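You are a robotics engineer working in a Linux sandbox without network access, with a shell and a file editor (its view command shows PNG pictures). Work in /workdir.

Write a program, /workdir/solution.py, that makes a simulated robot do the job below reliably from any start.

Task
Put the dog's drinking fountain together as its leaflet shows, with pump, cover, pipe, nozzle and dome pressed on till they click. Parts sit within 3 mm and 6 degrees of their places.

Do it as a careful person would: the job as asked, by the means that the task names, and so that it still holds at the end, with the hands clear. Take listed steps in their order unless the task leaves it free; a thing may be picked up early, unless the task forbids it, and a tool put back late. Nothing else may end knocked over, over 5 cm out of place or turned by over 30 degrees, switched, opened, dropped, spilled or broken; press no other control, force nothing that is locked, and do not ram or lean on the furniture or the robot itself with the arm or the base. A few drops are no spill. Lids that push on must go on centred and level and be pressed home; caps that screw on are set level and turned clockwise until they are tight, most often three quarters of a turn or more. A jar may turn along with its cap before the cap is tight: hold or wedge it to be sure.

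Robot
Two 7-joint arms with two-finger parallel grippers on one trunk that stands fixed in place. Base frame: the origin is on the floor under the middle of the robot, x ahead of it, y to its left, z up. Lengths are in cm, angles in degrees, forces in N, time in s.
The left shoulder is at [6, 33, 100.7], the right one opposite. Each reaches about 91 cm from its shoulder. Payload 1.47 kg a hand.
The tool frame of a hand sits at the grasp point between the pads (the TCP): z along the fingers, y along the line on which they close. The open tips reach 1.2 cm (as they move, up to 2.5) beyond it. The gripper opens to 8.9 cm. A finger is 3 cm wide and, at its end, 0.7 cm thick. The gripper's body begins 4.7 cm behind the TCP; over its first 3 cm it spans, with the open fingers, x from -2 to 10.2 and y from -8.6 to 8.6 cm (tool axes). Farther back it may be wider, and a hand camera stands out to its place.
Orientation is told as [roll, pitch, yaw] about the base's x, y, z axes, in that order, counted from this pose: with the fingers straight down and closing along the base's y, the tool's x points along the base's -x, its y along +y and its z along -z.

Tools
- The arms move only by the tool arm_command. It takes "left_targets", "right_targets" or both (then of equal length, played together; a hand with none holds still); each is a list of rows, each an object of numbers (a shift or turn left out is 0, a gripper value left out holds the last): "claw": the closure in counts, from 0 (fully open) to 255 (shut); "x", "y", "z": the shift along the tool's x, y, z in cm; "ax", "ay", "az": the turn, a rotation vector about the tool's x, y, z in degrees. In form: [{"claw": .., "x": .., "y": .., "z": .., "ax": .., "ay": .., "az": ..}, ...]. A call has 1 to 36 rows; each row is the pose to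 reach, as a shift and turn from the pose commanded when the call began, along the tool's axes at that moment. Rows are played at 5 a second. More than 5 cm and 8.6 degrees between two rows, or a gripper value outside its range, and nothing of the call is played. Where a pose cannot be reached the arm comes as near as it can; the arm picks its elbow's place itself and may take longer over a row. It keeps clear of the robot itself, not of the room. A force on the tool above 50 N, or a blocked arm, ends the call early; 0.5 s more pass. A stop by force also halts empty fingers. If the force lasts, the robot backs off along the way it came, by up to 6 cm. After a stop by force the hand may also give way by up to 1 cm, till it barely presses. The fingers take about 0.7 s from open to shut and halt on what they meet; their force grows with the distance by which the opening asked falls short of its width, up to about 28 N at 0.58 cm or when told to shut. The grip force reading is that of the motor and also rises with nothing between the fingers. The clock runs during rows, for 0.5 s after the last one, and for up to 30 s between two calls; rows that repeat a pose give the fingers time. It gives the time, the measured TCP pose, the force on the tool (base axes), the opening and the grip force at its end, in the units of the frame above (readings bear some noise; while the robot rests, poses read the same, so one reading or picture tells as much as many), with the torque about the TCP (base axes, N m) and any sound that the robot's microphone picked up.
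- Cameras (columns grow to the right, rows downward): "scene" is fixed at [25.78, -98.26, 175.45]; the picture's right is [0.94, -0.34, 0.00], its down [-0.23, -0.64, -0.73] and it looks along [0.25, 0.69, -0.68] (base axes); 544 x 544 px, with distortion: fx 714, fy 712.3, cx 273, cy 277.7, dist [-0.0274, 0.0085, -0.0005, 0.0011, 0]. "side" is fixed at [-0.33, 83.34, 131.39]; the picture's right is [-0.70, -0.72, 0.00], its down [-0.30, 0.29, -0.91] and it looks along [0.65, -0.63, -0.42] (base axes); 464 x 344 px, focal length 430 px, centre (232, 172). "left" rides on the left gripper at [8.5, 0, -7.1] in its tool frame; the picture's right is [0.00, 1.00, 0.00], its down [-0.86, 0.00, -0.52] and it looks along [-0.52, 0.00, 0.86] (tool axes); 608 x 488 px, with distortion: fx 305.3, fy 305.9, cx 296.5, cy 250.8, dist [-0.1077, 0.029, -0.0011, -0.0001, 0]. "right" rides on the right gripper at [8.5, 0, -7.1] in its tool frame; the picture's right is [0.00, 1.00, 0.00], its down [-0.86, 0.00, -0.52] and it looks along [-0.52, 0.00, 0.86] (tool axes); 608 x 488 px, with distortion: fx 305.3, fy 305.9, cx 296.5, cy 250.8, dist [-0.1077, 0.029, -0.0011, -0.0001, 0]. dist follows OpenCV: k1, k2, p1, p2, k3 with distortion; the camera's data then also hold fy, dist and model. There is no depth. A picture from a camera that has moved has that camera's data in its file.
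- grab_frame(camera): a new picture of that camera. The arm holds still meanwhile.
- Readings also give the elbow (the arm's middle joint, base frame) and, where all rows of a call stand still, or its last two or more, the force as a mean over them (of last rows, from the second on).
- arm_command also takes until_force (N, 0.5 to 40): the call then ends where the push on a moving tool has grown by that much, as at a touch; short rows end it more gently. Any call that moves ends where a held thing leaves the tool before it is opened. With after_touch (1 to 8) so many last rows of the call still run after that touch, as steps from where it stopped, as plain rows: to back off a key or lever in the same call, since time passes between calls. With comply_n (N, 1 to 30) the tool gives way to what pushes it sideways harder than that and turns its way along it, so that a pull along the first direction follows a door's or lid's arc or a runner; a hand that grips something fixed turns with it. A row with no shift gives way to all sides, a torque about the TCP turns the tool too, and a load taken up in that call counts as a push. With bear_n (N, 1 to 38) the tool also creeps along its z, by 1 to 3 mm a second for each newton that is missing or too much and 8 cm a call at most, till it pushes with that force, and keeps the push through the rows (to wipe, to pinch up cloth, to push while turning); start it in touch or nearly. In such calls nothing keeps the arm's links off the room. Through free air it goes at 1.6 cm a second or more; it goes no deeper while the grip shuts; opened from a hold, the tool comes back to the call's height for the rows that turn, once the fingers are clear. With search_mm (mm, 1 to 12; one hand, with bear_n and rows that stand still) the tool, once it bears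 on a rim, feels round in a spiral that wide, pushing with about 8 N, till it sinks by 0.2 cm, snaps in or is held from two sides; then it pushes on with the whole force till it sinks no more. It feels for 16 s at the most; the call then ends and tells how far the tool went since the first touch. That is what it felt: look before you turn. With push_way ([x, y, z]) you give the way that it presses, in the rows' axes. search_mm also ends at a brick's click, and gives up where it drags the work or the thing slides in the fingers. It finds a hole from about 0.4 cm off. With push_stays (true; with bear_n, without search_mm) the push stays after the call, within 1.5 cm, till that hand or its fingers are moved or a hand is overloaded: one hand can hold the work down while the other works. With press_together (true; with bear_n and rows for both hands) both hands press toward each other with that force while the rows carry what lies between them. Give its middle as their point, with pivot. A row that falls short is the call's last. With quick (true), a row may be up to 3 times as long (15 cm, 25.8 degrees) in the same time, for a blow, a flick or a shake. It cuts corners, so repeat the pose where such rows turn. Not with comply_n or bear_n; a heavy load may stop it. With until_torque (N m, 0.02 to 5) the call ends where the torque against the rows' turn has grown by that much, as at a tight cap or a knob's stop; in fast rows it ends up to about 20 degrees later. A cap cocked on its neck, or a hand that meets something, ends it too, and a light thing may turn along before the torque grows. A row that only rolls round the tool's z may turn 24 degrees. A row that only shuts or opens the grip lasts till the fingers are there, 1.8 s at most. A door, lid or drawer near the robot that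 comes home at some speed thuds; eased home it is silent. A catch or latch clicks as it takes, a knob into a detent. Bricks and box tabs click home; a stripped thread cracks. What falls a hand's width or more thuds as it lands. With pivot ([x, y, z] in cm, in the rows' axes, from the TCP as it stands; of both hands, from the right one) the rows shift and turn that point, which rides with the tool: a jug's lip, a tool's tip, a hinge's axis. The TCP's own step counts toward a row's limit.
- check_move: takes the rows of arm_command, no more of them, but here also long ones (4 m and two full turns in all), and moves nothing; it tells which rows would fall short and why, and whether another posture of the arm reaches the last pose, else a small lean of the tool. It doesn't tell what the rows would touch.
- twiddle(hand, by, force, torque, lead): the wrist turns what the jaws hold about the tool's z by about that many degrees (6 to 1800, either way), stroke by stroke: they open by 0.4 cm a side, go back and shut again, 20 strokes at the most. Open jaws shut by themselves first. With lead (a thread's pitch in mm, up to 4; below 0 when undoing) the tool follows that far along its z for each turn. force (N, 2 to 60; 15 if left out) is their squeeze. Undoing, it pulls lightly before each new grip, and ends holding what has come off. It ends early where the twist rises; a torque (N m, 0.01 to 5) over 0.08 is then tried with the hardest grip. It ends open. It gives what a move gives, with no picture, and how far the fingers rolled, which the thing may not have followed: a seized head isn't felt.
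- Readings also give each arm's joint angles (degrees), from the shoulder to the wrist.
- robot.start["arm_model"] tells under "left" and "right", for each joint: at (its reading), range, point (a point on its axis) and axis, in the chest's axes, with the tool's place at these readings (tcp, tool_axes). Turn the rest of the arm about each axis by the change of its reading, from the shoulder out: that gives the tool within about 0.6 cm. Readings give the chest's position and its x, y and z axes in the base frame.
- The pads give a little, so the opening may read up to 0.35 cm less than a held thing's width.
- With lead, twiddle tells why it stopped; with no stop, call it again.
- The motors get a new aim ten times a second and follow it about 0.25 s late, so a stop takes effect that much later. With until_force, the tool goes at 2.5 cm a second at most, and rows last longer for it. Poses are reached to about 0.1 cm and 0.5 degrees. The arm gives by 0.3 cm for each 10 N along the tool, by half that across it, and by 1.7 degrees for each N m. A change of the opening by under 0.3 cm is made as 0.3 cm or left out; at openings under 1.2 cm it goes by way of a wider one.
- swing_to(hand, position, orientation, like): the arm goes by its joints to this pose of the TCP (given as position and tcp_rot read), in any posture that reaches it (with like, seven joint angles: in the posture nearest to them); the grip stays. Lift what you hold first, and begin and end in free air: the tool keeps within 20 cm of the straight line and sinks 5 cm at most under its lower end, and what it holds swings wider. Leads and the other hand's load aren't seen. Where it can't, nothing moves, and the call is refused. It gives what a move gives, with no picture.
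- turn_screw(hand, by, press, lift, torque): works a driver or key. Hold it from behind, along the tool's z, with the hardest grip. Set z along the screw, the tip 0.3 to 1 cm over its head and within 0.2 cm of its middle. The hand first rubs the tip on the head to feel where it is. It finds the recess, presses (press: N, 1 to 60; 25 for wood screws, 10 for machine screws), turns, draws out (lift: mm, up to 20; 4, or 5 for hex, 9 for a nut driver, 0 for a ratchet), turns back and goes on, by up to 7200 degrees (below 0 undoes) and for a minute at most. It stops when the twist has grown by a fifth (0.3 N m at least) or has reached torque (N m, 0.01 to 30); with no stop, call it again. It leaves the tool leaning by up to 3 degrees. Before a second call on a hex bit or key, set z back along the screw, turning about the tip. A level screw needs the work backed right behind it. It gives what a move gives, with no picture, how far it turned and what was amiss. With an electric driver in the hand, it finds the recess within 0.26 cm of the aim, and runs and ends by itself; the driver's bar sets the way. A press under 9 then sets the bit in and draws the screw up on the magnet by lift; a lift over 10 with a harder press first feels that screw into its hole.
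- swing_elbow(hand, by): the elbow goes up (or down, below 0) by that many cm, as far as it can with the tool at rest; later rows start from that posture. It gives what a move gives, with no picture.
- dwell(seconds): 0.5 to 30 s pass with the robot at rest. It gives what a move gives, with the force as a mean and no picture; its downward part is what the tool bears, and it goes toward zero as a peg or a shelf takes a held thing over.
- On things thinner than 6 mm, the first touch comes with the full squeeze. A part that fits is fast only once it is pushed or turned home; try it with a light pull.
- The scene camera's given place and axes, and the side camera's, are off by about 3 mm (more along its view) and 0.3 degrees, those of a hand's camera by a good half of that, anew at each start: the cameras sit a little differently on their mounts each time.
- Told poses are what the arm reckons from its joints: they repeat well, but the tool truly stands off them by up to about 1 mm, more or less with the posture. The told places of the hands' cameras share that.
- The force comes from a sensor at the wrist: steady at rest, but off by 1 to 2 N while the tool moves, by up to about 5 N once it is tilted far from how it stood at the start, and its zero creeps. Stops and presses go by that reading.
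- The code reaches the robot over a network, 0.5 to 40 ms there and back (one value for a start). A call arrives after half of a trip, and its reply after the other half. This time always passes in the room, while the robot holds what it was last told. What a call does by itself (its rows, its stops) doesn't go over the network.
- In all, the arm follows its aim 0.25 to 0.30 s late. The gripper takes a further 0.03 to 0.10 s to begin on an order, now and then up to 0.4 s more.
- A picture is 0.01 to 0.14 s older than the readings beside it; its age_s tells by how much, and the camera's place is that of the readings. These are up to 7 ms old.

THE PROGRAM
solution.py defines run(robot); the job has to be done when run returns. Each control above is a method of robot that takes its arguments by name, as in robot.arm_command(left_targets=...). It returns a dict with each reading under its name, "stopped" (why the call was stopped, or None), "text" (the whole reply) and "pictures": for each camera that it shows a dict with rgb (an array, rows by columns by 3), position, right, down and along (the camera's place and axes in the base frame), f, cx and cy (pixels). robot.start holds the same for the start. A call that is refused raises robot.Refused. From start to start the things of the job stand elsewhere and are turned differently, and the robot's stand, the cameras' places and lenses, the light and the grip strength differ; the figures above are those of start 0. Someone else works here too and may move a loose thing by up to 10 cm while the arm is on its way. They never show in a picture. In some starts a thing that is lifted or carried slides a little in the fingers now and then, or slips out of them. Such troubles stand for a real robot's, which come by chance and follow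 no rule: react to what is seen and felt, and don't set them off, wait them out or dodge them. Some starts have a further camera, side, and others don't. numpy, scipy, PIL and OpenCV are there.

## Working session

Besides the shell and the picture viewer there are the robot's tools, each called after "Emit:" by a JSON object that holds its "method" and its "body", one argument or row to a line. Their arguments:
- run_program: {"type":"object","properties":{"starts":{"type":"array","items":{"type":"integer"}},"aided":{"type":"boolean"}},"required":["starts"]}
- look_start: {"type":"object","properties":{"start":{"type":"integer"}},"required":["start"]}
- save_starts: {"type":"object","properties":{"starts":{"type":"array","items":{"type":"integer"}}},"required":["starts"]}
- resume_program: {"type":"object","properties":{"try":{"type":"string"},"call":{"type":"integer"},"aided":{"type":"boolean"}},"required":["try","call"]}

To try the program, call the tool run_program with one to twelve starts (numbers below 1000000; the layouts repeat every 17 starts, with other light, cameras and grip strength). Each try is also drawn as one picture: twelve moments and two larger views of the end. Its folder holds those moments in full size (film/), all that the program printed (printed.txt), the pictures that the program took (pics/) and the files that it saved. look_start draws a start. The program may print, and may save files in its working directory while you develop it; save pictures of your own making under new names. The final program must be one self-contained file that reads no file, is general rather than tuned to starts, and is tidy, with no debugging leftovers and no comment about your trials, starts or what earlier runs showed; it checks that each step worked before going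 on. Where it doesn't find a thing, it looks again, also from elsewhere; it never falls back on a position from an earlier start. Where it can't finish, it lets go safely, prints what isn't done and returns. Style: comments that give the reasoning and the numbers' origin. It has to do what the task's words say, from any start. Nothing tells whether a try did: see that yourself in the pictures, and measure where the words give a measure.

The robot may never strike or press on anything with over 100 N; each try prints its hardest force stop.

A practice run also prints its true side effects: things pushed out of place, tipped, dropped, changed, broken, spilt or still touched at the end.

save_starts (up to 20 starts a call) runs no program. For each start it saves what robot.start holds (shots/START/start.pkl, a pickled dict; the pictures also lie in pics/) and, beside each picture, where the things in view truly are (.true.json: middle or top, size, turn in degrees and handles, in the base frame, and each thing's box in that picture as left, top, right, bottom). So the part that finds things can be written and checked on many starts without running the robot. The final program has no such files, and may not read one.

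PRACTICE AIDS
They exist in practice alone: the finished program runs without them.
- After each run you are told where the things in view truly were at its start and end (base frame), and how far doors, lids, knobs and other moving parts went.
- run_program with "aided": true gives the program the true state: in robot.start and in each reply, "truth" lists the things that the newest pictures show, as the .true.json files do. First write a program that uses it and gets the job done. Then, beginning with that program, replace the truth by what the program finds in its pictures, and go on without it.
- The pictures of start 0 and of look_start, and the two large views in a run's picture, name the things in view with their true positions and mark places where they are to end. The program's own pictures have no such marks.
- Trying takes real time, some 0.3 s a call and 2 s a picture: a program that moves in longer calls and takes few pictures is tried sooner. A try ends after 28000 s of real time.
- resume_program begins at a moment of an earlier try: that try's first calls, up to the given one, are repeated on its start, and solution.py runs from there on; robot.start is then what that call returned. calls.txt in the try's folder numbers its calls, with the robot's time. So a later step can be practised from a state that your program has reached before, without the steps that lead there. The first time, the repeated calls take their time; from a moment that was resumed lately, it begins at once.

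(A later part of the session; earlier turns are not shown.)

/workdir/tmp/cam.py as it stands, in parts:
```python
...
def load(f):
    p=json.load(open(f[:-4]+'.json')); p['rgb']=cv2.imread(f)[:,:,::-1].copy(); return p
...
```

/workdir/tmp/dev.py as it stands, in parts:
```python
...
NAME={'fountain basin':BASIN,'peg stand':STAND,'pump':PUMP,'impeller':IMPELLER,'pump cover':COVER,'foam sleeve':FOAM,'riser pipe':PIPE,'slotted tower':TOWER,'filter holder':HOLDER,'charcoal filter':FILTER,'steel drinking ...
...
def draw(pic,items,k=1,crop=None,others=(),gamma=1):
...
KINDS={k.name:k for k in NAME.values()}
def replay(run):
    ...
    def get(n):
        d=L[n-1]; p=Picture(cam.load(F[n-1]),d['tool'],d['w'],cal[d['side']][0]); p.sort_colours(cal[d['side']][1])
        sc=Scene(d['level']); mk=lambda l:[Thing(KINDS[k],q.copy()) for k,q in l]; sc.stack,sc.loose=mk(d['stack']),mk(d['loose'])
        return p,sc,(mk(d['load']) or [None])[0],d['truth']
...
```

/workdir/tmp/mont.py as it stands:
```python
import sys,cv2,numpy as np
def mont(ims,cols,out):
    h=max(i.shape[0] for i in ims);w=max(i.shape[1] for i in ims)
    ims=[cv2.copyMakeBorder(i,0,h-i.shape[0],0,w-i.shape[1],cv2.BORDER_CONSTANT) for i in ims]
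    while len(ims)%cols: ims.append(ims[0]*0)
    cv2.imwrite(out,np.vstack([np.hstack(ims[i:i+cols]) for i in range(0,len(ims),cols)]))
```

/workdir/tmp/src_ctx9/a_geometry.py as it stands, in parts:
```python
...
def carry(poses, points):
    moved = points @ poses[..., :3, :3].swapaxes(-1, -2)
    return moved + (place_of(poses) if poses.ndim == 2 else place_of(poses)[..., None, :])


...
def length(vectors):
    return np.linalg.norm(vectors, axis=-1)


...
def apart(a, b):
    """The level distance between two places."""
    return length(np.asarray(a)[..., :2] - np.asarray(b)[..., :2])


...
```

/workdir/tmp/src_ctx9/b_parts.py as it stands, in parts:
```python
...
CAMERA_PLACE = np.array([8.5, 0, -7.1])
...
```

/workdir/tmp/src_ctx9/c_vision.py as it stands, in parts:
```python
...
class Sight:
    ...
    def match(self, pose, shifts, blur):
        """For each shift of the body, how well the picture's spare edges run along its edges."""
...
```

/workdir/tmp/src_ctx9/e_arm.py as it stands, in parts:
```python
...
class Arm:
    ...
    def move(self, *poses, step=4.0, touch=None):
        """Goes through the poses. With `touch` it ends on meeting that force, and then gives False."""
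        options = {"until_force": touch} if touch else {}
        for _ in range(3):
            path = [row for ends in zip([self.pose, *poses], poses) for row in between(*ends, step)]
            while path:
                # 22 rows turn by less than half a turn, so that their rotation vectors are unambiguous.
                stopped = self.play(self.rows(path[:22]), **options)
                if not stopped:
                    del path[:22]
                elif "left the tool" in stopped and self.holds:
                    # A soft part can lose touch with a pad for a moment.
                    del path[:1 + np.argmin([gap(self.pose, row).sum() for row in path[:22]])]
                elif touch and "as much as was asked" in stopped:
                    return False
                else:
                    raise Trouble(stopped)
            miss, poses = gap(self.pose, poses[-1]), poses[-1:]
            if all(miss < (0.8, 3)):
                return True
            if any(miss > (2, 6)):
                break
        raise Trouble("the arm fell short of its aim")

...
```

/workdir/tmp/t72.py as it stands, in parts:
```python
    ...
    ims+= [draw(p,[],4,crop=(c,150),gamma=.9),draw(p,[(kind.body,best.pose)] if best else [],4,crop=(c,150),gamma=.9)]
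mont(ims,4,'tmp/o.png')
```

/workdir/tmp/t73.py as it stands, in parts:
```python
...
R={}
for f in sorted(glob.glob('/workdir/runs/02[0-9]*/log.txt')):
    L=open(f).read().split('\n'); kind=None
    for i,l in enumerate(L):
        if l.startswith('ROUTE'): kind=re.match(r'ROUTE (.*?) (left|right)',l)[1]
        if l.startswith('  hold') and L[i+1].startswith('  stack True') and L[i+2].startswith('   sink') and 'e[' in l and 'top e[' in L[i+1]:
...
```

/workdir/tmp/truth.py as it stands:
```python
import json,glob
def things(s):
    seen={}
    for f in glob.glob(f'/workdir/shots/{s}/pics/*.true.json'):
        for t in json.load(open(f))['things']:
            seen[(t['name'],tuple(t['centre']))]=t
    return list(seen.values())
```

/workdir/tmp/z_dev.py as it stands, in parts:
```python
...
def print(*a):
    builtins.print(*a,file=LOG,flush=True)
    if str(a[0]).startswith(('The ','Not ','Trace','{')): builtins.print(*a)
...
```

```bash
cd /workdir; f=$(grep -l "FEEL 2.87" runs/02[2-6]*/log.txt); echo $f; sed -n '/ROUTE foam.*seat/,/ROUTE riser/p' $f | cut -c1-150 | grep -v nudge; ls tmp | tr '\n' ' '; cat tmp/z_res.py; cat tmp/z_bench.py
```

```text
runs/025_start110/log.txt
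ROUTE foam sleeve right [ 62.59 -45.77  76.77] tilt0 az-15 -> seat
 pic20 right t246 [ 62.57 -45.72  87.49] tilt0 az-15 w8.79
  confirm foam sleeve True 0.64 [ 62.45 -45.82  75.86] lean0 e[ 0.05 -0.02  0.16] a0.0
   lower free=True off[-0.05  0.05 -0.01] q[ 10.  35. -26. 100.  19.  49. -10.]
 pic21 right t251 [ 62.4  -45.77  80.45] tilt0 az-15 w6.73
  confirm foam sleeve True 0.60 [ 62.47 -45.83  75.86] lean0 e[ 0.07 -0.03  0.16] a0.0
   lower free=True off[ 0.   -0.05 -0.02] q[  8.  39. -24. 101.  21.  45. -11.]
   grip 4.4 -> 4.29 4.0N F[0.  0.4 0.7]
 pic22 right t260 [62.25 -4.18 84.85] tilt0 az30 w4.23
  hold 0.50 d[0.04 0.02 0.03] r[0. 0. 0.] e[0.1  0.03 0.09] a0.1
  stack True 0.52 [66.21 -1.78 77.29] e[ 0.01 -0.08  0.19] a0.0 top e[ 0.01 -0.08  0.16] a0.0
   lower free=True off[0.01 0.12 0.06] q[33. 51. -9. 65.  8. 65. -6.]
 pic23 right t264 [66.17 -1.67 83.29] tilt0 az30 w4.23
  hold 0.53 d[0.01 0.01 0.  ] r[-0.  0. -0.] e[0.13 0.03 0.12] a0.1
  stack True 0.51 [66.22 -1.78 77.29] e[ 0.02 -0.08  0.19] a0.0 top e[ 0.02 -0.07  0.16] a0.0
   sink free=True off[-0.01 -0.03 -0.03]
   lower free=False off[0.01 0.06 0.77] q[33. 50. -9. 64.  7. 66. -6.]
  FEEL 2.87 clicks=2 t275
   lower free=False off[0.08 0.08 0.75] q[32. 50. -8. 63.  7. 67. -6.]
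  FEEL 2.85 clicks=2 t279
   lower free=False off[0.04 0.06 0.74] q[32. 50. -8. 64.  7. 67. -6.]
  FEEL 2.84 clicks=2 t284
The foam sleeve: its top is +2.8 cm off.
 pic24 right t289 [58.09 -1.75 97.36] tilt39 az0 w8.79
  stack True 0.62 [66.17 -1.78 77.29] e[-0.03 -0.08  0.19] a0.0 top e[-0.03 -0.08  0.16] a0.0
 pic25 right t290 [58.06 -1.8  97.33] tilt39 az-0 w8.79
ROUTE foam sleeve right [66.22 -1.78 83.46] tilt0 az30 -> seat cpu5
 pic26 right t298 [66.32 -1.68 87.01] tilt0 az30 w8.79
  confirm foam sleeve True 0.36 [65.68 -2.06 80.27] lean1 e[0.28 0.04 0.27] a26.8
   lower free=True off[-0.03  0.01 -0.  ] q[32. 46. -7. 69.  5. 64. -5.]
 pic27 right t301 [65.57 -2.04 84.95] tilt1 az30 w6.67
  confirm foam sleeve True 0.36 [65.67 -2.05 80.16] lean5 e[0.27 0.05 0.16] a22.8
   lower free=True off[ 0.05 -0.02 -0.06] q[32. 43. -7. 78.  6. 53. -6.]
   grip 4.4 -> 5.16 27.9N F[ 0.5 -0.3  0.6]
 pic28 right t307 [62.15 -4.06 88.28] tilt0 az30 w5.16
  hold 0.58 d[ 0.49 -0.02 -0.13] r[ 1.2  22.16 -0.21] e[0.13 0.06 0.18] a0.3
  stack True 0.53 [66.22 -1.79 77.29] e[ 0.02 -0.09  0.19] a0.0 top e[ 0.02 -0.09  0.16] a0.0
  !! MOVE right 2 from [60.26 -4.88 87.35] tilt22 az30 [ 30.7  63.2  -8.2  33.5   4.7 105.7  -3.9] to [67.35 -1.05 85.16] tilt22 az30 at [60.75 -4.63 
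The foam sleeve: the arm fell short of its aim.
 pic29 right t313 [ 59.48 -19.26  86.54] tilt22 az15 w5.16
  hold 0.57 d[ 0.01 -0.02  0.  ] r[ 0. -0. -0.] e[0.21 0.03 0.13] a1.0
   lower free=True off[ 0.02 -0.02 -0.03] q[21. 46. -9. 78.  5. 79. -3.]
   sink free=False off[ 0.02 -0.05  0.44]
 pic30 right t325 [58.06 -1.74 97.25] tilt39 az-0 w8.84
  stack True 0.67 [66.22 -1.76 77.29] e[ 0.02 -0.06  0.19] a0.0 top e[ 0.02 -0.05  0.16] a0.0
 pic31 right t327 [52.62 -4.65 97.34] tilt39 az0 w8.84
ROUTE foam sleeve right [ 58.25 -19.75  77.57] tilt0 az15 -> seat
 pic32 right t332 [ 58.15 -19.78  86.52] tilt0 az15 w8.84
  confirm foam sleeve True 0.67 [ 58.14 -19.82  75.86] lean0 e[ 0.04 -0.02  0.16] a0.0
   lower free=True off[0.01 0.   0.  ] q[ 32.  27. -19. 111.  12.  44.  -8.]
 pic33 right t336 [ 58.15 -19.82  80.46] tilt0 az15 w6.64
  confirm foam sleeve True 0.61 [ 58.17 -19.8   75.86] lean0 e[0.07 0.   0.16] a0.0
   lower free=True off[ 0.04 -0.06 -0.02] q[ 30.  30. -17. 112.  13.  40. -10.]
   grip 4.4 -> 4.32 3.0N F[0.1 0.1 2.1]
 pic34 right t344 [62.2  -4.03 85.53] tilt0 az30 w4.32
  hold 0.55 d[ 0.03 -0.03  0.02] r[-0.  0.  0.] e[0.12 0.01 0.13] a0.1
  stack True 0.53 [66.19 -1.75 77.29] e[-0.01 -0.05  0.19] a0.0 top e[-0.01 -0.05  0.16] a0.0
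   lower free=True off[-0.    0.07  0.02] q[ 33.  50. -10.  64.   8.  66.  -6.]
 pic35 right t346 [66.17 -1.72 84.08] tilt0 az30 w4.32
  hold 0.53 d[0.   0.04 0.  ] r[-0.  0. -0.] e[ 0.11 -0.01  0.08] a0.0
  stack True 0.55 [66.2  -1.74 77.29] e[ 0.   -0.04  0.19] a0.0 top e[ 0.   -0.04  0.16] a0.0
   sink free=True off[ 0.04 -0.07  0.07]
   lower free=True off[-0.01 -0.04  0.03] q[ 34.  51. -12.  64.  10.  66.  -7.]
   sink free=False off[0.04 0.02 1.88]
  FEEL -0.18 clicks=2 t363
ROUTE riser pipe left [52.13 24.85 83.06] tilt0 az-7 -> seat
a.png a.txt b.png b.txt cam.py data.py dev.py dev_old.py devold.py ed.py kin.py lib0.py m1.png m1.py m2.png m2.py m3.py measure.py mkres.py mont.py mounts.pkl o.png o1.txt o2.txt q0.py q1.py show.sh src_ctx6 src_ctx7 src_ctx8 src_ctx9 sub.py t1.py t10.py t11.py t12.py t13.py t14.py t15.py t16.py t17.py t18.py t19.py t2.py t20.py t21.py t22.py t23.py t24.py t25.py t26.py t27.py t28.py t3.py t30.py t31.py t32.py t33.py t34.py t34_017_start18.pkl t34_018_start16.pkl t34_021_start26.pkl t34_022_start34.pkl t35.py t4.py t40.py t41.py t42.py t43.py t44.py t45.py t46.py t47.py t48.py t49.py t5.py t50.py t51.py t52.py t53.py t54.py t55.py t56.py t57.py t58.py t59.py t6.py t60.py t6b.py t7.py t70.py t71.py t72.py t73.py t8.py t8o.py t8old.py t9.py tomo.py truth.py z_bench.py z_dev.py z_drop.py z_fil.py z_mini.py z_res.py 
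import base64,zlib
STATES=pickle.loads(zlib.decompress(base64.b64decode(b'eJztm3lwFFUex2dIIKBgWBEBkZ24YlVKaxGRVcia7jYBOYYziAcrRYVkwkSGJCaTIOHoYSXE7I4ETO8CLksQ5RB1FRW3Fsx0QyiDlohSiHKEmWxQqgSdCYcMZtK9fc7Rd/f0lGtVf/+Y482vP/3r37zj997r9qT/7eX1FlorkUnQgrc+I3V0JZLt7e1y1DhciPf2suolFctGLSgqr3SMWlLtcpcWVlYWLkO8faqKCl2FlUgT4u1N25Dvxe5lFQ6qpFfJOKThxXqkAMm2p3mtjyAzZsyYSpCiX+wWN7Iwv6+39smT9tUFELKWtPP2rnIXFi1G5pOfFhZWlZYhzjRv/wWVjqLysip3ZXWRm+Q6+3gzyooZB5oQu6UOybcuRJjTWO3p9vS1iLNv4smd/YWnbsj3nKC+EEFwUe6GsWXddS3wEuLqs+uW+6a8+WpDzmOzoeAbY8eP7KnL7UXHJgQOyJtiKf8UBPZ/vvzViretWLqTtgcm9kynyn2nWF7mueGHppLXZJFVCERIN9YihWSYy8urHORVZ3sHlJS63I7KLGe5q9hRiTgHO4dQV+gclnh9NtL7FWlw5QnnOXRubcGA0dmX0E+uPvDUp0AhcPrjzRuKes2B5jHl4FLWrvaWedO+z5sFXD4E3UDHj4HWnJm3bNhrWcCqZ+7Yt7lfEfAT633H1v30P6LOe+/NVW6Hw5VV4Sp0O2T9vcjy266ubF9/eXfu8JVbrh1Ne873tfPua7fvnAvNfyQz+Ocru1tw1m7xqImO+9zP+G6ZnF+z7GQeNn8kbQ8sgidT5cAl1q67NesbDf72q3AsyiKrWVmxrLff9J04c+73NeCc9XeO8hNBdNia0WsqVjwKnBhzeN1Qhx2azpSDE25i7EZvGPfRqUElwH2XS38+/vM4qKvPi+d731Higy6UZJzvgYBrrLcP/nGgFm8zi5yFlUXlha4spmLI+rxh76R5eOcPYO9DY8pvO30SvX/72K3vfVEMFO0Kjdu9ZjZ0N1MOvsTabU13tN9z8yLfOyNmPXnKMwX7YvhDp+8te8K3q/1S7ZWrLuAC6/Ndew5oqBFOQM7HBZPXD/L0Pwy+VPrt0M5XgiD48P6c16fO8d1aEHi94PIsaDVTjtawdvW/W9COj3wWsGc5N703ZTyGLj1Vkz13MXD45N9f7bt/YjSue9+ufldDXAdUucrdbkdxlrt8qUJUW9gzTN+9Jr346I6Wo7P9XVNrPMDexdemjDk9CwLQP2zs+XhH7lnWrvE94gja8TwwsH3PwNfy8qB5p2h739d2nCr3bWXtfjPnMS014abK0iqyY6gorZBvZvbvDtIVsnMdU3FH+Nz3znxnEdAZTr/+U4kdOs+Ug3N/ZOzWb7w02fqtAzh23+C5ge/GQQOanm492afE94p7yONnGhcBP7DudjY9aIE/UN8tlJQXLsmqcjnIEUTW3wjLP3e/77Ef/FiL+5sS27sfPO4r6/+PtifS7FDezJzjV/xYLsc/cNfey5/kTAA2Z63tqA0/ig16wUHZA9M2fkiV+7juI/PSpM80hDe9uHyJvKNW9oB81/ztGx453NJzyysza0OQ7+Ccdl+mZQr0r4n7m8jyXM7uWM7s4ft2Xmz5077Ouo3DfwvVZtH2wOivdtxBlkftCj5frKW/vamCHGezisprFKotwcbh/X41/w0e2ZZ7tmndhuXvkg3NSbirvp8GXZg903L6yLYWDr9/VrvDdeRRYPD5tIe6IjnY8nO0PQD1OUuV+3pY3siFo3AN7vYpK6+tdclHtu47oHnMPif6fj5y5iLUjqKTtp8ZVnMJHdv04fH5/eZAq3o/sO1Qv+fRO3f8B+qqvoTufuK2TYMfbQd96UddOW0QNGHbnqeOk1Xd4X98vr/PcpA8f4XvE/dHTVu+fnnVCdWu9i1dUuFwuRTi2jDh90OvXw+C23Z+uuXjN3eiXz5X0rD3jdm+FZ9VDR8zcBr0F6YcrGftdm7ZddeB/nm+W9/cc/HfGROh1sFzn2q8uQAYOX/pP1uXQsB1Nq4P/7hQQzVweNMXFlaKhHX6pro6Ov+pfiA++Vohknw15G2qkz+bKVOmTJkyZcqUKVOmTJkyZcqUKVOmTJkyZcqUqV+/bEQwQr4wilgJAgfb6M+rcZApzKBfsbRIJtFFHAuDIRVU9tBkJUKGjSF7hGRjwARmkk3yr4kcgFNFtmSmiIyDnSkih4meFJGvEHiKyNcJAk4NOUgQaGrIfoXf9ZObU0YG6YCkiCwrVeTGCykiRyzWlJHFImQQGRYlX0+WHBbNblCaTP5mSSOTC91kmxTZI3mUSrJIV4waEQ0bmx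/yybJsNeQQTNRLkJP0OUAQbakhdxCESCOkyf7kyJ2i8fQbQI6GIqHyGUFuZN9xS3wVCRpAbiaYYRqnWluikifTisBd0mRBihBQR8aZg8MpIncTkYTyoGFkQpi7GEYW5C5+QlIaybRis1ttZOGYxyeHM6LXniTZRpMPRtOLEPndZhw5YiGOsd+pvPlC9HKSITdT5EBsYKH6ERw2guxnDTlyJnshyZNpHSQwlszEuFFIhvWRW4lQArnNCHKQIYVZcoQmBwzyuZusGBGWHGbIoDFk6m/EWXKIIduY0qTI3cwbnsE0RYYZyBSQE6XaZ5TA05hGjTHkDAPJVsZ7pvYZQ/YzZAuTHHgyDPc5k6l/HostBBKYYLTVSwYJbnWRMfKIJJG6yTD9AbdQaUdYYQ1CWzQIjkydQixZ10tmxc60Aqkg0xEOG0b2x8g0k+nx8Ohh+sncUEWSYfqd8RljsBisnxxNdSNW3kVISDW5k8vOw0pNRCs5ml2FlZqIVjLbTrju2UAywa3OkX2GwWRO5OwwVWR1YB3kjpSRW1NGFpmCG0SOVucrRpOjPX630WSbwu/qyFrWvPjdnSw5IpwOS5P562Oy5LDIchouKOG84J1SlhwQWfSSImfyO2xZcixnjiOLg8lkhLehIEsmvRAEWmLbABfUQlkySk1P1JGFxUpkQf8T55lfvFgNGSSEKxpxiPglc+ESlhI5AqsjC5fdlMhcAkpLpgM9JihRIic0udXSZGriiaon24iEeRkms7lg0+YzZe6PfZVLmTWSKVIsgBG55EgHmfvTQ/IbLRrJ1N/CjUkeqi+THkY0kutj5BAd5G7JHSWK7Fcgx110PJkOsjS5WRu5jYgGgFl0EJKxDF1kqs3dYD4GJcjcqOPXRqb68oQuSUDGuU0cjeQOPvkGnxyJ32rRQKaWmyPxR4mRY3XJUDK1bQXrIIcUydS9QjbqA1WMKpDj8w0+WdAGAyDhiQZaAzmiSF4dP9eC1ZOprCWBLEhsM6S7QFkyoUSmJ98Syas8GYySmW6aP0JHSAPCAxtA5ndHdDOSuPdELVlkG49g8xxmgtisjWyLkpmhxc87mk4SwzT5Bc1ktt9g/juUdzR9PjrYhIdfReTJjdFelHkDeUfT0WdWZ3ST6aAIsvJm+jUzKTINjfAOZsdVuhHiyuT4wb8+1qBBInqWqNikj5nVaiO3xZpdMyHSBGH6jUkk+ZVDPhpxZOrP4qeykXgyP1GVJ7fGaBcIYWsIR630kLm8jhpfQN7B7CJKJ3d9GsgHY2SypQnyf/beio7oRaknd8Rt72aw2UxMmDVGhjWSu2IRwIWrCB5r1ArX6nMortkJ1xZDVs5KDznW7HDB2mKYI8PURFMjGY5LkUA+OZIEWWRXXpxMCMcbeTJ317MCmdBOJppR1WS/NrLIWrhBZLkw88ioNrK8Esh8JUVm5+FdtMewkeSDMXKj4EejyIJ0IzlyR4wsGHz1kP3RT10Jb0b6fCNlZDYE4uvzSZFxg8mC9Uvx+6D1+Azyvov3h2rIGG804feXuslhflEsCUPpV2H7U0kO8OtVbARrpl/Fl8RUkFu5tJ4TdQNHTxzZppdMXWwi2cplcUzOD/KPUEsGCUGuiLFbC8w8BVZJ5i/L0QcG+UcxZGZuJQpW4TPdOfBy8hB73yH9m8S2njL5ShQhJEeijusht0UR8WSQfqezPomUBFMk0+2A11eE2CUeeiooscKr7LONfoUTyawRlUVyt61pJ4P0K5pIZjNe3MpNu/WT/Qll3AoPTkYFEwcrk9nUPHGHIGzjyNK9riKZrRW8ZTo4Rgb1kkVbGFcYsUg/YKdIZjtQ8du+qSVGCbByfVbYOJe+eUjRZ6UtecnnPRTJ8g8oyegXJKu9jUAFmfdnp5ws/9SWOjIvGvUm2ST/UmTtSorssYg+e6SSLJqnULehRhhz/f2zyNM0V+Kf3Zac1iiS43tRgS0l2AAyLsRSMoAcFidLeK2W3C1qy0j8T1Qkd8TImARZPJlRJHfFyB5RbGZAvE4rkuN2asQdFsWqIcdWGiT+QNFQqCLDjB2z55oCMgZLVQ3dZHaG6gEl2ol+MjtP8UhwkyEzUydJcBJktoWlgBxLv8Qjop8cS6AxUbJNNzkkY5skGU4VOWyTtqUE6ibHbpcVJ8N8eyVy7CIPGkuOxMjRQBtCDsbdpx59cFwbGROaMsUxcnS3zngy9/iMeAetnmxlIhC/hnPdQDIuNtQbQibEWsD/P9mWMrJwGc4ossjz9JrIAWmyIBxCW51kQTgM8ZlKLgQ12hByJGVkKjsU7vYnSbZwZMHgYhhZUO3E01yN5JDYMREjyHQxmAoyRn2wpYLs+XWR6cpGf+I3b3EyqIPMb4TayJgMWbCDZQCZne3YOCvYMDLL4HoO9u5K8T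YoRQ7Ikdmuw8P+/+L9hjZynHcwYbEYSE5k2CLGkRNLQTxVZJjau/KnhmwzhEy1D4xHTpMh2zSRPTyyVQcZE5oKFuZg6pm8Zq1kj9AU5jdjmHrOLrNbI1nEFOQ3Y7qxZHRJZF9Sj/CIGvNPxUQHxER/zRCdH6gj28Q7uZjE7o6XWhzSJkHO47FJdLmaxRG5zUJjqLTYCoIx3aIxkYgKFK/DpkyZMmXKlClTpkyZMmXKlClTpkyZMmXKSCFuZKE3vbBySRWyEsn2prscJW7EOdg5xG6pQ5zD6pECJNtutaeRX2wN+UNzbt+cPWXddnTEg185nj56AHz9HuLs+A92oRRG/Ki+3l4lY5GGF5myNGf/GTNmTKUWl+kXu4U8sCG/PxZ8Kb/+57r8t1Y9nU+x1iLe3pWli5xyvrSNGF4xpPpL1NLxzKC/Dn4NnD6s+tuc5n0yvmwjz7S92pN/96CK/ItgLnum6uqqUf8DZSeGiA==')))
KINDS={k.name:k for k in NAME.values()}
def restored(robot):
    d=STATES[min(STATES,key=lambda t:abs(t-robot.start['t']))]; job=Job(robot); sc=job.scene
    sc.level=d['level']; sc.stack,sc.loose=([Thing(KINDS[k],q) for k,q in d[n]] for n in ('stack','loose'))
    sc.bare=np.unpackbits(d['bare'])[:sc.bare.size].reshape(sc.bare.shape)>0
    for a in job.arms: a.mount,a.table_colour=d['arms'][a.side]
    job.link.clicks=sum(t.kind.clicks for t in sc.stack); job.arm=max(job.arms,key=lambda a:gap(a.pose,a.home)[0])
    return job
def _run(robot): bench(restored(robot))

def rep(arm,p0,f0,tag,t0):
    o=arm.link.readings
    builtins.print(f"{tag} d{place_of(arm.pose)-place_of(p0)} r{rotation_of(arm.pose@inverse(p0))} F{(arm.read('ft_force')-f0).round(1)} dt{o['t']-t0:.1f} clicks {arm.link.clicks} {o['stopped']}")
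def bench(job):
    arm=job.arms[0]; p0=arm.pose; f0=arm.read('ft_force'); inward=-heading(arm.azimuth(p0)); builtins.print('inward',inward,show(p0))
    def push(n,rows,share,tag,trim=np.eye(4)):
        t0=arm.link.readings['t']; way=unit(inward*share-Z)@arm.pose[:3,:3]
        try: arm.play(arm.rows([trim@arm.pose])*rows,bear_n=n,push_way=[float(x) for x in way])
        except Trouble as e: builtins.print(e)
        rep(arm,p0,f0,f'{tag} {n}',t0)
    def again():
        arm.move(raised(p0,1)); rep(arm,p0,f0,'up',0); arm.sink(raised(p0,-1)); rep(arm,p0,f0,'touch',0)
    for n in (8,14,20,26,32,38,38): push(n,3,0.15,'staged')
    for n in (20,1,1): push(n,3,0.15,'ease')
    again()
    for n in (8,14,20,26,32,38,38):
        back=turn(0.7*rotation_of(p0@inverse(arm.pose))); trim=shift(*place_of(arm.pose)+0.02*(arm.read('ft_force')-f0)*(1,1,0)-0.7*(place_of(arm.pose)-place_of(p0))*(1,1,0))@back@shift(*-place_of(arm.pose))
        push(n,3,0.15,'trimmed',trim)
    push(1,6,0.15,'ease')
    again()
    push(38,12,0.15,'long'); push(1,6,0.15,'ease')
    again()
    push(38,12,0.08,'long .08'); push(1,6,0.08,'ease')
    arm.move(raised(p0,2))
```

```bash
cd /workdir; cat > tmp/t74.py <<'E'
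# list of (run, pic, kind) where a search took place after a drop, with the truth in view
from dev import *
import re
C=[]
for f in sorted(glob.glob('/workdir/runs/02[0-9]*/log.txt')):
    run=f.split('/')[3]
    if not os.path.exists(f.replace('.txt','.pkl')): continue
    L=pickle.load(open(f.replace('.txt','.pkl'),'rb')); n=0; dropped=set(); cur=None
    for l in open(f):
        if l.startswith(' pic'): n=int(l.split()[0][3:])
        if l.startswith('ROUTE'): cur=re.match(r'ROUTE (.*?) (left|right)',l)[1]
        if 'DROPPED' in l or l.startswith('The ') and 'left the tool' in l: dropped.add(cur)
        m=re.match(r'  search (.*?): (.*)',l)
        if m and m[1] in dropped and n>6:
            k=KINDS[m[1]]; d=L[n-1]; known=[carry(q,k.body.middle) for name,q in d['stack']+d['loose'] if name==k.name]
            ts=[t for t in d['truth'] if NAME.get(t['name']) is k and all(length(np.array(t['centre'])-q)>1.5 for q in known)]
            C.append((run,n,k.name,ts[0] if ts else None,m[2]))
pickle.dump(C,open('tmp/drops.pkl','wb'))
from collections import Counter
print(len(C),Counter((c[2],c[3] and round(c[3]['tilt'])) for c in C))
E
python3 tmp/t74.py; cat tmp/sub.py
```

```text
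831 Counter({('charcoal filter', 90): 171, ('slotted tower', 44): 150, ('charcoal filter', 0): 112, ('slotted tower', 90): 77, ('steel plate', 36): 70, ('dome', 115): 55, ('charcoal filter', 16): 41, ('charcoal filter', 14): 29, ('impeller', 76): 25, ('impeller', None): 24, ('pump', 90): 21, ('slotted tower', 0): 12, ('foam sleeve', 0): 5, ('filter holder', 0): 5, ('steel plate', 0): 5, ('pump cover', 0): 4, ('pump', 0): 4, ('riser pipe', 90): 4, ('dome', 0): 3, ('slotted tower', None): 3, ('riser pipe', 0): 2, ('dome', 180): 2, ('nozzle', 0): 1, ('riser pipe', 136): 1, ('impeller', 0): 1, ('foam sleeve', 90): 1, ('pump cover', 90): 1, ('nozzle', 126): 1, ('pump cover', 134): 1})
def sub(f,a,b,n=1):
    f=f if '/' in f else __import__('glob').glob(f'/workdir/src/{f}_*.py')[0]
    s=open(f).read(); assert s.count(a)>=1,(f,a); assert n==0 or s.count(a)==1,('many',f,a); open(f,'w').write(s.replace(a,b))
def cut(f,a,b,new):
    "replace from a up to (not including) b"
    f=f if '/' in f else __import__('glob').glob(f'/workdir/src/{f}_*.py')[0]
    s=open(f).read(); i=s.index(a); j=s.index(b,i) if b else len(s); open(f,'w').write(s[:i]+new+s[j:])
```

```bash
cd /workdir; cat > tmp/t75.py <<'E'
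from dev import *
C=pickle.load(open('tmp/drops.pkl','rb')); G={}
for run,n,k,t,res in C:
    if t: G.setdefault((run,k,round(t['tilt']/5),*np.round(np.array(t['centre'])/3)),[]).append((n,t,res))
ims=[]; keep=[]
for key,v in G.items():
    run,k=key[:2]; ok=[r for _,_,r in v if r!='none']
    get=replay(run) if 'last' not in dir() or last!=run else get; last=run
    def off(e):
        d=get.L[e[0]-1]; eye=carry(d['tool'],CAMERA_PLACE); return apart(eye+[3,0,0],e[1]['centre'])
    n,t,res=min(v,key=off); keep.append((run,k,t,sorted({e[0] for e in v if off(e)<14})))
    print(run,k,'tilt',t['tilt'],t['centre'],len(v),'found',len(ok),ok[:1],keep[-1][3][:8])
    if len(ok)==0 or len(v)>10:
        p=get(n)[0]; im=draw(p,[],1,crop=(np.array(t['centre']),150),gamma=.8); cv2.putText(im,f"{run[2:]} {n} {k[-6:]} {t['tilt']}",(3,15),0,.5,(0,255,255),1); ims.append(im)
pickle.dump(keep,open('tmp/cases.pkl','wb'))
mont(ims,4,'tmp/o.png')
E
python3 tmp/t75.py
```

```text
023_start51 impeller tilt 76 [51.1, 46.7, 75.0] 7 found 7 ['none cpu6'] [17, 20, 21, 24, 25, 29]
023_start52 pump cover tilt 0 [60.1, -30.0, 75.6] 1 found 1 ['0.72 [ 60.2  -29.87  75.61] lean0 e[0.1  0.13 0.01] a0.0'] [18]
023_start52 foam sleeve tilt 0 [52.2, -35.1, 75.7] 1 found 1 ['0.69 [ 52.27 -35.07  75.71] lean0 e[0.07 0.03 0.01] a0.0'] [27]
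023_start52 slotted tower tilt 0 [53.9, 5.7, 78.0] 1 found 1 ['0.80 [53.74  5.77 78.01] lean0 e[-0.16  0.07  0.01] a0.0'] [40]
023_start52 charcoal filter tilt 0 [68.0, -27.8, 74.9] 1 found 1 ['0.58 [ 67.95 -27.67  74.83] lean0 e[-0.05  0.13 -0.07] a0.0 y-0.8'] [56]
023_start52 charcoal filter tilt 90 [68.3, -24.9, 76.5] 74 found 0 [] [66, 77, 83, 94, 100, 111, 117, 128]
023_start53 foam sleeve tilt 0 [59.2, -5.5, 75.7] 1 found 1 ['0.75 [59.15 -5.5  75.66] lean0 e[-0.05 -0.   -0.04] a0.0'] [24]
023_start53 charcoal filter tilt 0 [54.7, -22.9, 74.9] 1 found 1 ['0.58 [ 54.59 -22.83  74.78] lean0 e[-0.11  0.07 -0.12] a0.0 y0.1'] [45]
023_start53 nozzle tilt 0 [64.1, 26.3, 75.6] 1 found 1 ['0.87 [64.1  26.5  75.56] lean0 e[-0.    0.2  -0.04] a0.0'] [67]
023_start53 dome tilt 0 [51.9, 8.7, 75.0] 1 found 1 ['0.89 [51.85  8.87 74.96] lean0 e[-0.05  0.17 -0.04] a0.0'] [76]
023_start54 pump cover tilt 0 [60.2, 4.4, 76.2] 1 found 1 ['0.69 [60.23  4.35 76.26] lean0 e[ 0.03 -0.05  0.06] a0.0'] [20]
023_start54 slotted tower tilt 44 [61.2, 4.4, 80.4] 79 found 5 ['none cpu2'] [37, 45, 46, 62, 63, 80, 81, 98]
023_start55 pump tilt 0 [60.3, 7.0, 76.2] 1 found 1 ['0.63 [60.32  6.97 76.24] lean0 e[ 0.02 -0.03  0.04] a0.0'] [12]
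023_start55 impeller tilt 76 [65.6, 22.6, 75.0] 1 found 1 ['0.69 [65.32 22.48 75.03] lean77 e[-0.28 -0.12  0.03] a151.0 cpu3'] [21]
023_start55 riser pipe tilt 90 [51.9, 36.9, 75.7] 1 found 1 ['0.76 [51.77 36.94 75.74] lean90 e[-0.13  0.04  0.04] a90.4'] [41]
023_start55 riser pipe tilt 136 [73.2, 4.5, 78.2] 1 found 1 ['0.64 [73.97  4.28 76.39] lean90 e[ 0.77 -0.22 -1.81] a114.1'] [48]
023_start55 riser pipe tilt 90 [65.2, 12.0, 75.5] 2 found 2 ['0.77 [65.1  11.97 75.54] lean90 e[-0.1  -0.03  0.04] a89.5'] [58, 61]
023_start56 pump tilt 0 [73.2, -29.5, 75.6] 1 found 1 ['0.68 [ 73.21 -29.5   75.65] lean0 e[ 0.01 -0.    0.05] a0.0'] [12]
023_start56 slotted tower tilt 0 [64.6, 13.2, 78.6] 8 found 3 ['none cpu2'] [41, 42, 47, 48]
023_start56 filter holder tilt 0 [70.6, 40.9, 75.5] 1 found 1 ['0.75 [70.44 40.98 75.55] lean0 e[-0.16  0.08  0.05] a0.0 y-0.5'] [57]
023_start56 charcoal filter tilt 0 [63.1, 6.9, 75.4] 101 found 1 ['none cpu2'] [66, 71, 73, 74, 87, 92, 93, 106]
023_start58 pump cover tilt 0 [58.2, -9.6, 75.6] 1 found 1 ['0.68 [58.24 -9.7  75.64] lean0 e[ 0.04 -0.1   0.04] a0.0'] [23]
023_start58 slotted tower tilt 0 [62.5, 13.0, 78.6] 1 found 1 ['0.79 [62.5  13.1  78.64] lean0 e[0.   0.1  0.04] a0.0'] [40]
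023_start58 filter holder tilt 0 [70.0, 35.6, 75.5] 1 found 1 ['0.75 [69.96 35.69 75.54] lean0 e[-0.04  0.09  0.04] a0.0 y0.2 cpu2'] [49]
023_start58 charcoal filter tilt 0 [64.7, -28.8, 74.9] 1 found 1 ['0.65 [ 64.69 -28.87  74.86] lean0 e[-0.01 -0.07 -0.04] a0.0 y-0.2'] [58]
023_start60 foam sleeve tilt 0 [64.7, -4.9, 76.3] 1 found 1 ['0.77 [64.75 -4.93 76.34] lean0 e[ 0.05 -0.03  0.04] a0.0'] [23]
023_start60 slotted tower tilt 0 [63.1, 14.2, 78.0] 1 found 1 ['0.82 [63.04 14.21 78.04] lean0 e[-0.06  0.01  0.04] a0.0'] [36]
023_start60 charcoal filter tilt 0 [76.3, -25.0, 74.9] 1 found 1 ['0.65 [ 76.42 -24.93  74.86] lean0 e[ 0.12  0.07 -0.04] a0.0 y0.5'] []
023_start60 charcoal filter tilt 0 [69.9, -25.6, 74.9] 1 found 1 ['0.61 [ 69.9  -25.6   74.86] lean0 e[-0.    0.   -0.04] a0.0 y0.7'] [54]
023_start60 steel plate tilt 0 [86.5, -38.6, 75.2] 1 found 1 ['0.75 [ 86.44 -38.64  75.24] lean0 e[-0.06 -0.04  0.04] a0.0'] [72]
023_start62 impeller tilt 0 [64.5, 29.6, 75.3] 1 found 1 ['0.81 [64.57 29.77 75.28] lean0 e[ 0.07  0.17 -0.02] a0.0'] [16]
023_start62 slotted tower tilt 90 [82.0, 30.4, 77.0] 1 found 1 ['0.66 [82.03 30.55 77.03] lean90 e[0.03 0.15 0.03] a89.5'] [37]
023_start62 charcoal filter tilt 0 [67.3, -18.3, 74.9] 1 found 1 ['0.61 [ 67.27 -18.39  74.85] lean0 e[-0.03 -0.09 -0.05] a0.0 y-0.1'] [50]
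023_start62 steel plate tilt 36 [63.5, 18.9, 78.6] 70 found 0 [] [68, 73, 75, 86, 89, 91, 102, 105]
023_start63 slotted tower tilt 90 [96.6, 40.6, 77.0] 74 found 2 ['none cpu3'] []
023_start65 foam sleeve tilt 0 [53.0, -17.0, 75.7] 1 found 1 ['0.69 [ 52.99 -17.03  75.68] lean0 e[-0.01 -0.03 -0.02] a0.0'] [29]
023_start65 riser pipe tilt 0 [57.1, 16.5, 78.3] 1 found 1 ['0.82 [57.1  16.67 78.28] lean0 e[-0.    0.17 -0.02] a0.0'] [38]
025_start103 filter holder tilt 0 [66.7, 23.8, 75.5] 1 found 1 ['0.75 [66.61 23.98 75.49] lean0 e[-0.09  0.18 -0.01] a0.0 y0.5'] [40]
025_start103 charcoal filter tilt 0 [70.4, -25.0, 74.9] 1 found 1 ['0.73 [ 70.25 -25.08  74.81] lean0 e[-0.15 -0.08 -0.09] a0.0 y-0.2'] [52]
025_start112 steel plate tilt 0 [79.5, -18.5, 75.2] 1 found 1 ['0.81 [ 79.51 -18.64  75.15] lean0 e[ 0.01 -0.14 -0.05] a0.0'] [57]
026_start121 impeller tilt 76 [54.0, 5.0, 75.0] 2 found 2 ['0.73 [54.31  6.11 75.27] lean180 e[0.31 1.11 0.27] a104.0 cpu8'] [15, 18]
026_start121 foam sleeve tilt 90 [45.0, 0.3, 76.6] 1 found 1 ['0.52 [44.9   0.35 76.62] lean90 e[-0.1   0.05  0.02] a91.6'] []
026_start121 charcoal filter tilt 0 [57.2, -36.1, 74.9] 1 found 1 ['0.72 [ 57.19 -36.03  74.84] lean0 e[-0.01  0.07 -0.06] a0.0 y0.3'] [62]
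026_start121 charcoal filter tilt 14 [68.6, 4.5, 84.5] 29 found 0 [] [72, 73, 77, 80, 96, 98]
026_start121 charcoal filter tilt 16 [69.2, 4.0, 84.5] 41 found 0 [] [111, 118, 127, 134]
026_start122 pump tilt 90 [47.1, -4.0, 75.7] 20 found 4 ['none cpu3'] [17, 18, 25]
026_start122 filter holder tilt 0 [85.5, 38.8, 75.5] 1 found 1 ['0.72 [85.39 38.83 75.56] lean0 e[-0.11  0.03  0.06] a0.0 y0.3 cpu2'] [80]
026_start122 charcoal filter tilt 0 [65.0, -44.6, 74.9] 1 found 1 ['0.69 [ 65.05 -44.62  74.87] lean0 e[ 0.05 -0.02 -0.03] a0.0 y-0.6'] [89]
026_start122 steel plate tilt 0 [74.5, -25.3, 75.2] 1 found 1 ['0.80 [ 74.54 -25.3   75.26] lean0 e[ 0.04 -0.    0.06] a0.0'] [112]
026_start122 dome tilt 0 [91.4, 22.3, 75.0] 1 found 1 ['0.82 [91.25 22.26 75.06] lean0 e[-0.15 -0.04  0.06] a0.0'] []
026_start123 impeller tilt 76 [67.9, 22.3, 75.0] 13 found 13 ['none cpu4'] [17, 18, 21, 22, 25, 26, 34, 37]
026_start124 pump tilt 90 [69.8, -32.6, 75.7] 1 found 1 ['0.57 [ 69.75 -32.52  75.63] lean90 e[-0.05  0.08 -0.07] a90.2'] [12]
026_start124 pump cover tilt 90 [71.2, -6.7, 75.7] 1 found 1 ['0.57 [71.02 -6.66 75.64] lean90 e[-0.18  0.04 -0.06] a90.8'] []
026_start124 foam sleeve tilt 0 [52.2, -28.2, 75.7] 1 found 1 ['0.69 [ 52.16 -28.13  75.64] lean0 e[-0.04  0.07 -0.06] a0.0'] [34]
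026_start124 filter holder tilt 0 [69.5, 34.9, 75.5] 1 found 1 ['0.74 [69.49 34.84 75.44] lean0 e[-0.01 -0.06 -0.06] a0.0 y0.5'] [51]
026_start124 nozzle tilt 126 [63.1, 30.1, 75.4] 1 found 1 ['0.79 [63.05 30.19 75.28] lean125 e[-0.05  0.09 -0.12] a105.6'] [74]
026_start125 pump cover tilt 0 [69.4, -35.7, 75.6] 1 found 1 ['0.63 [ 69.52 -35.65  75.57] lean0 e[ 0.12  0.05 -0.03] a0.0'] []
026_start126 riser pipe tilt 0 [55.3, 30.4, 79.1] 1 found 1 ['0.59 [55.3  30.48 79.09] lean0 e[ 0.    0.08 -0.01] a0.0'] [27]
026_start126 slotted tower tilt 0 [64.4, 27.3, 78.0] 1 found 1 ['0.80 [64.41 27.35 77.99] lean0 e[ 0.01  0.05 -0.01] a0.0'] [36]
026_start126 charcoal filter tilt 0 [62.0, -29.0, 74.9] 1 found 1 ['0.73 [ 61.99 -28.96  74.81] lean0 e[-0.01  0.04 -0.09] a0.0 y0.1'] [49]
026_start126 steel plate tilt 0 [64.5, -10.8, 75.2] 1 found 1 ['0.76 [ 64.51 -10.74  75.19] lean0 e[ 0.01  0.06 -0.01] a0.0'] [64]
026_start126 dome tilt 0 [76.8, 25.4, 75.0] 1 found 1 ['0.86 [76.82 25.49 74.99] lean0 e[ 0.02  0.09 -0.01] a0.0'] [81]
026_start127 slotted tower tilt 90 [52.1, 40.8, 77.0] 1 found 1 ['0.54 [52.04 40.89 77.11] lean90 e[-0.06  0.09  0.11] a89.7'] [32]
026_start127 charcoal filter tilt 90 [44.4, -23.6, 76.5] 97 found 0 [] [45, 46, 55, 64, 65, 74, 89, 104]
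026_start129 pump tilt 0 [58.4, -14.8, 75.6] 1 found 1 ['0.64 [ 58.34 -14.87  75.6 ] lean0 e[-0.06 -0.07  0.  ] a0.0'] [11]
026_start130 pump tilt 0 [64.7, -16.7, 75.6] 1 found 1 ['0.64 [ 64.83 -16.69  75.58] lean0 e[ 0.13  0.01 -0.02] a0.0'] [11]
026_start130 impeller tilt 76 [63.1, 60.2, 75.0] 1 found 1 ['0.64 [63.1  60.32 74.96] lean77 e[ 0.    0.12 -0.04] a53.8 cpu3'] []
026_start130 pump cover tilt 134 [55.1, -21.6, 75.4] 1 found 1 ['0.74 [ 55.25 -21.55  75.41] lean132 e[0.15 0.05 0.01] a60.0'] [32]
026_start130 slotted tower tilt 90 [82.0, 29.7, 77.0] 1 found 1 ['0.68 [82.04 29.77 76.97] lean90 e[ 0.04  0.07 -0.03] a90.0'] [52]
026_start130 charcoal filter tilt 0 [65.8, -30.7, 74.9] 1 found 1 ['0.79 [ 65.91 -30.75  74.79] lean0 e[ 0.11 -0.05 -0.11] a0.0 y0.4'] [65]
026_start130 steel plate tilt 0 [74.7, -4.3, 75.2] 1 found 1 ['0.79 [74.74 -4.33 75.18] lean0 e[ 0.04 -0.03 -0.02] a0.0'] [83]
026_start130 dome tilt 180 [50.2, -0.5, 75.1] 2 found 1 ['0.61 [50.53 -0.68 74.98] lean0 e[ 0.33 -0.18 -0.12] a180.0'] [98]
026_start130 dome tilt 115 [76.8, 15.6, 87.3] 55 found 0 [] [105, 112, 128, 143, 159]
026_start131 impeller tilt 76 [50.2, 29.9, 75.0] 1 found 1 ['0.43 [50.28 29.04 75.24] lean180 e[ 0.08 -0.86  0.24] a104.0 cpu4'] [31]
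026_start132 riser pipe tilt 90 [63.1, 14.5, 74.9] 1 found 1 ['0.83 [63.03 14.55 74.97] lean90 e[-0.07  0.05  0.07] a89.7'] [34]
026_start132 slotted tower tilt 44 [63.3, -3.4, 82.9] 71 found 10 ['none cpu3'] [43, 52, 53, 67, 68, 69, 83, 84]
```

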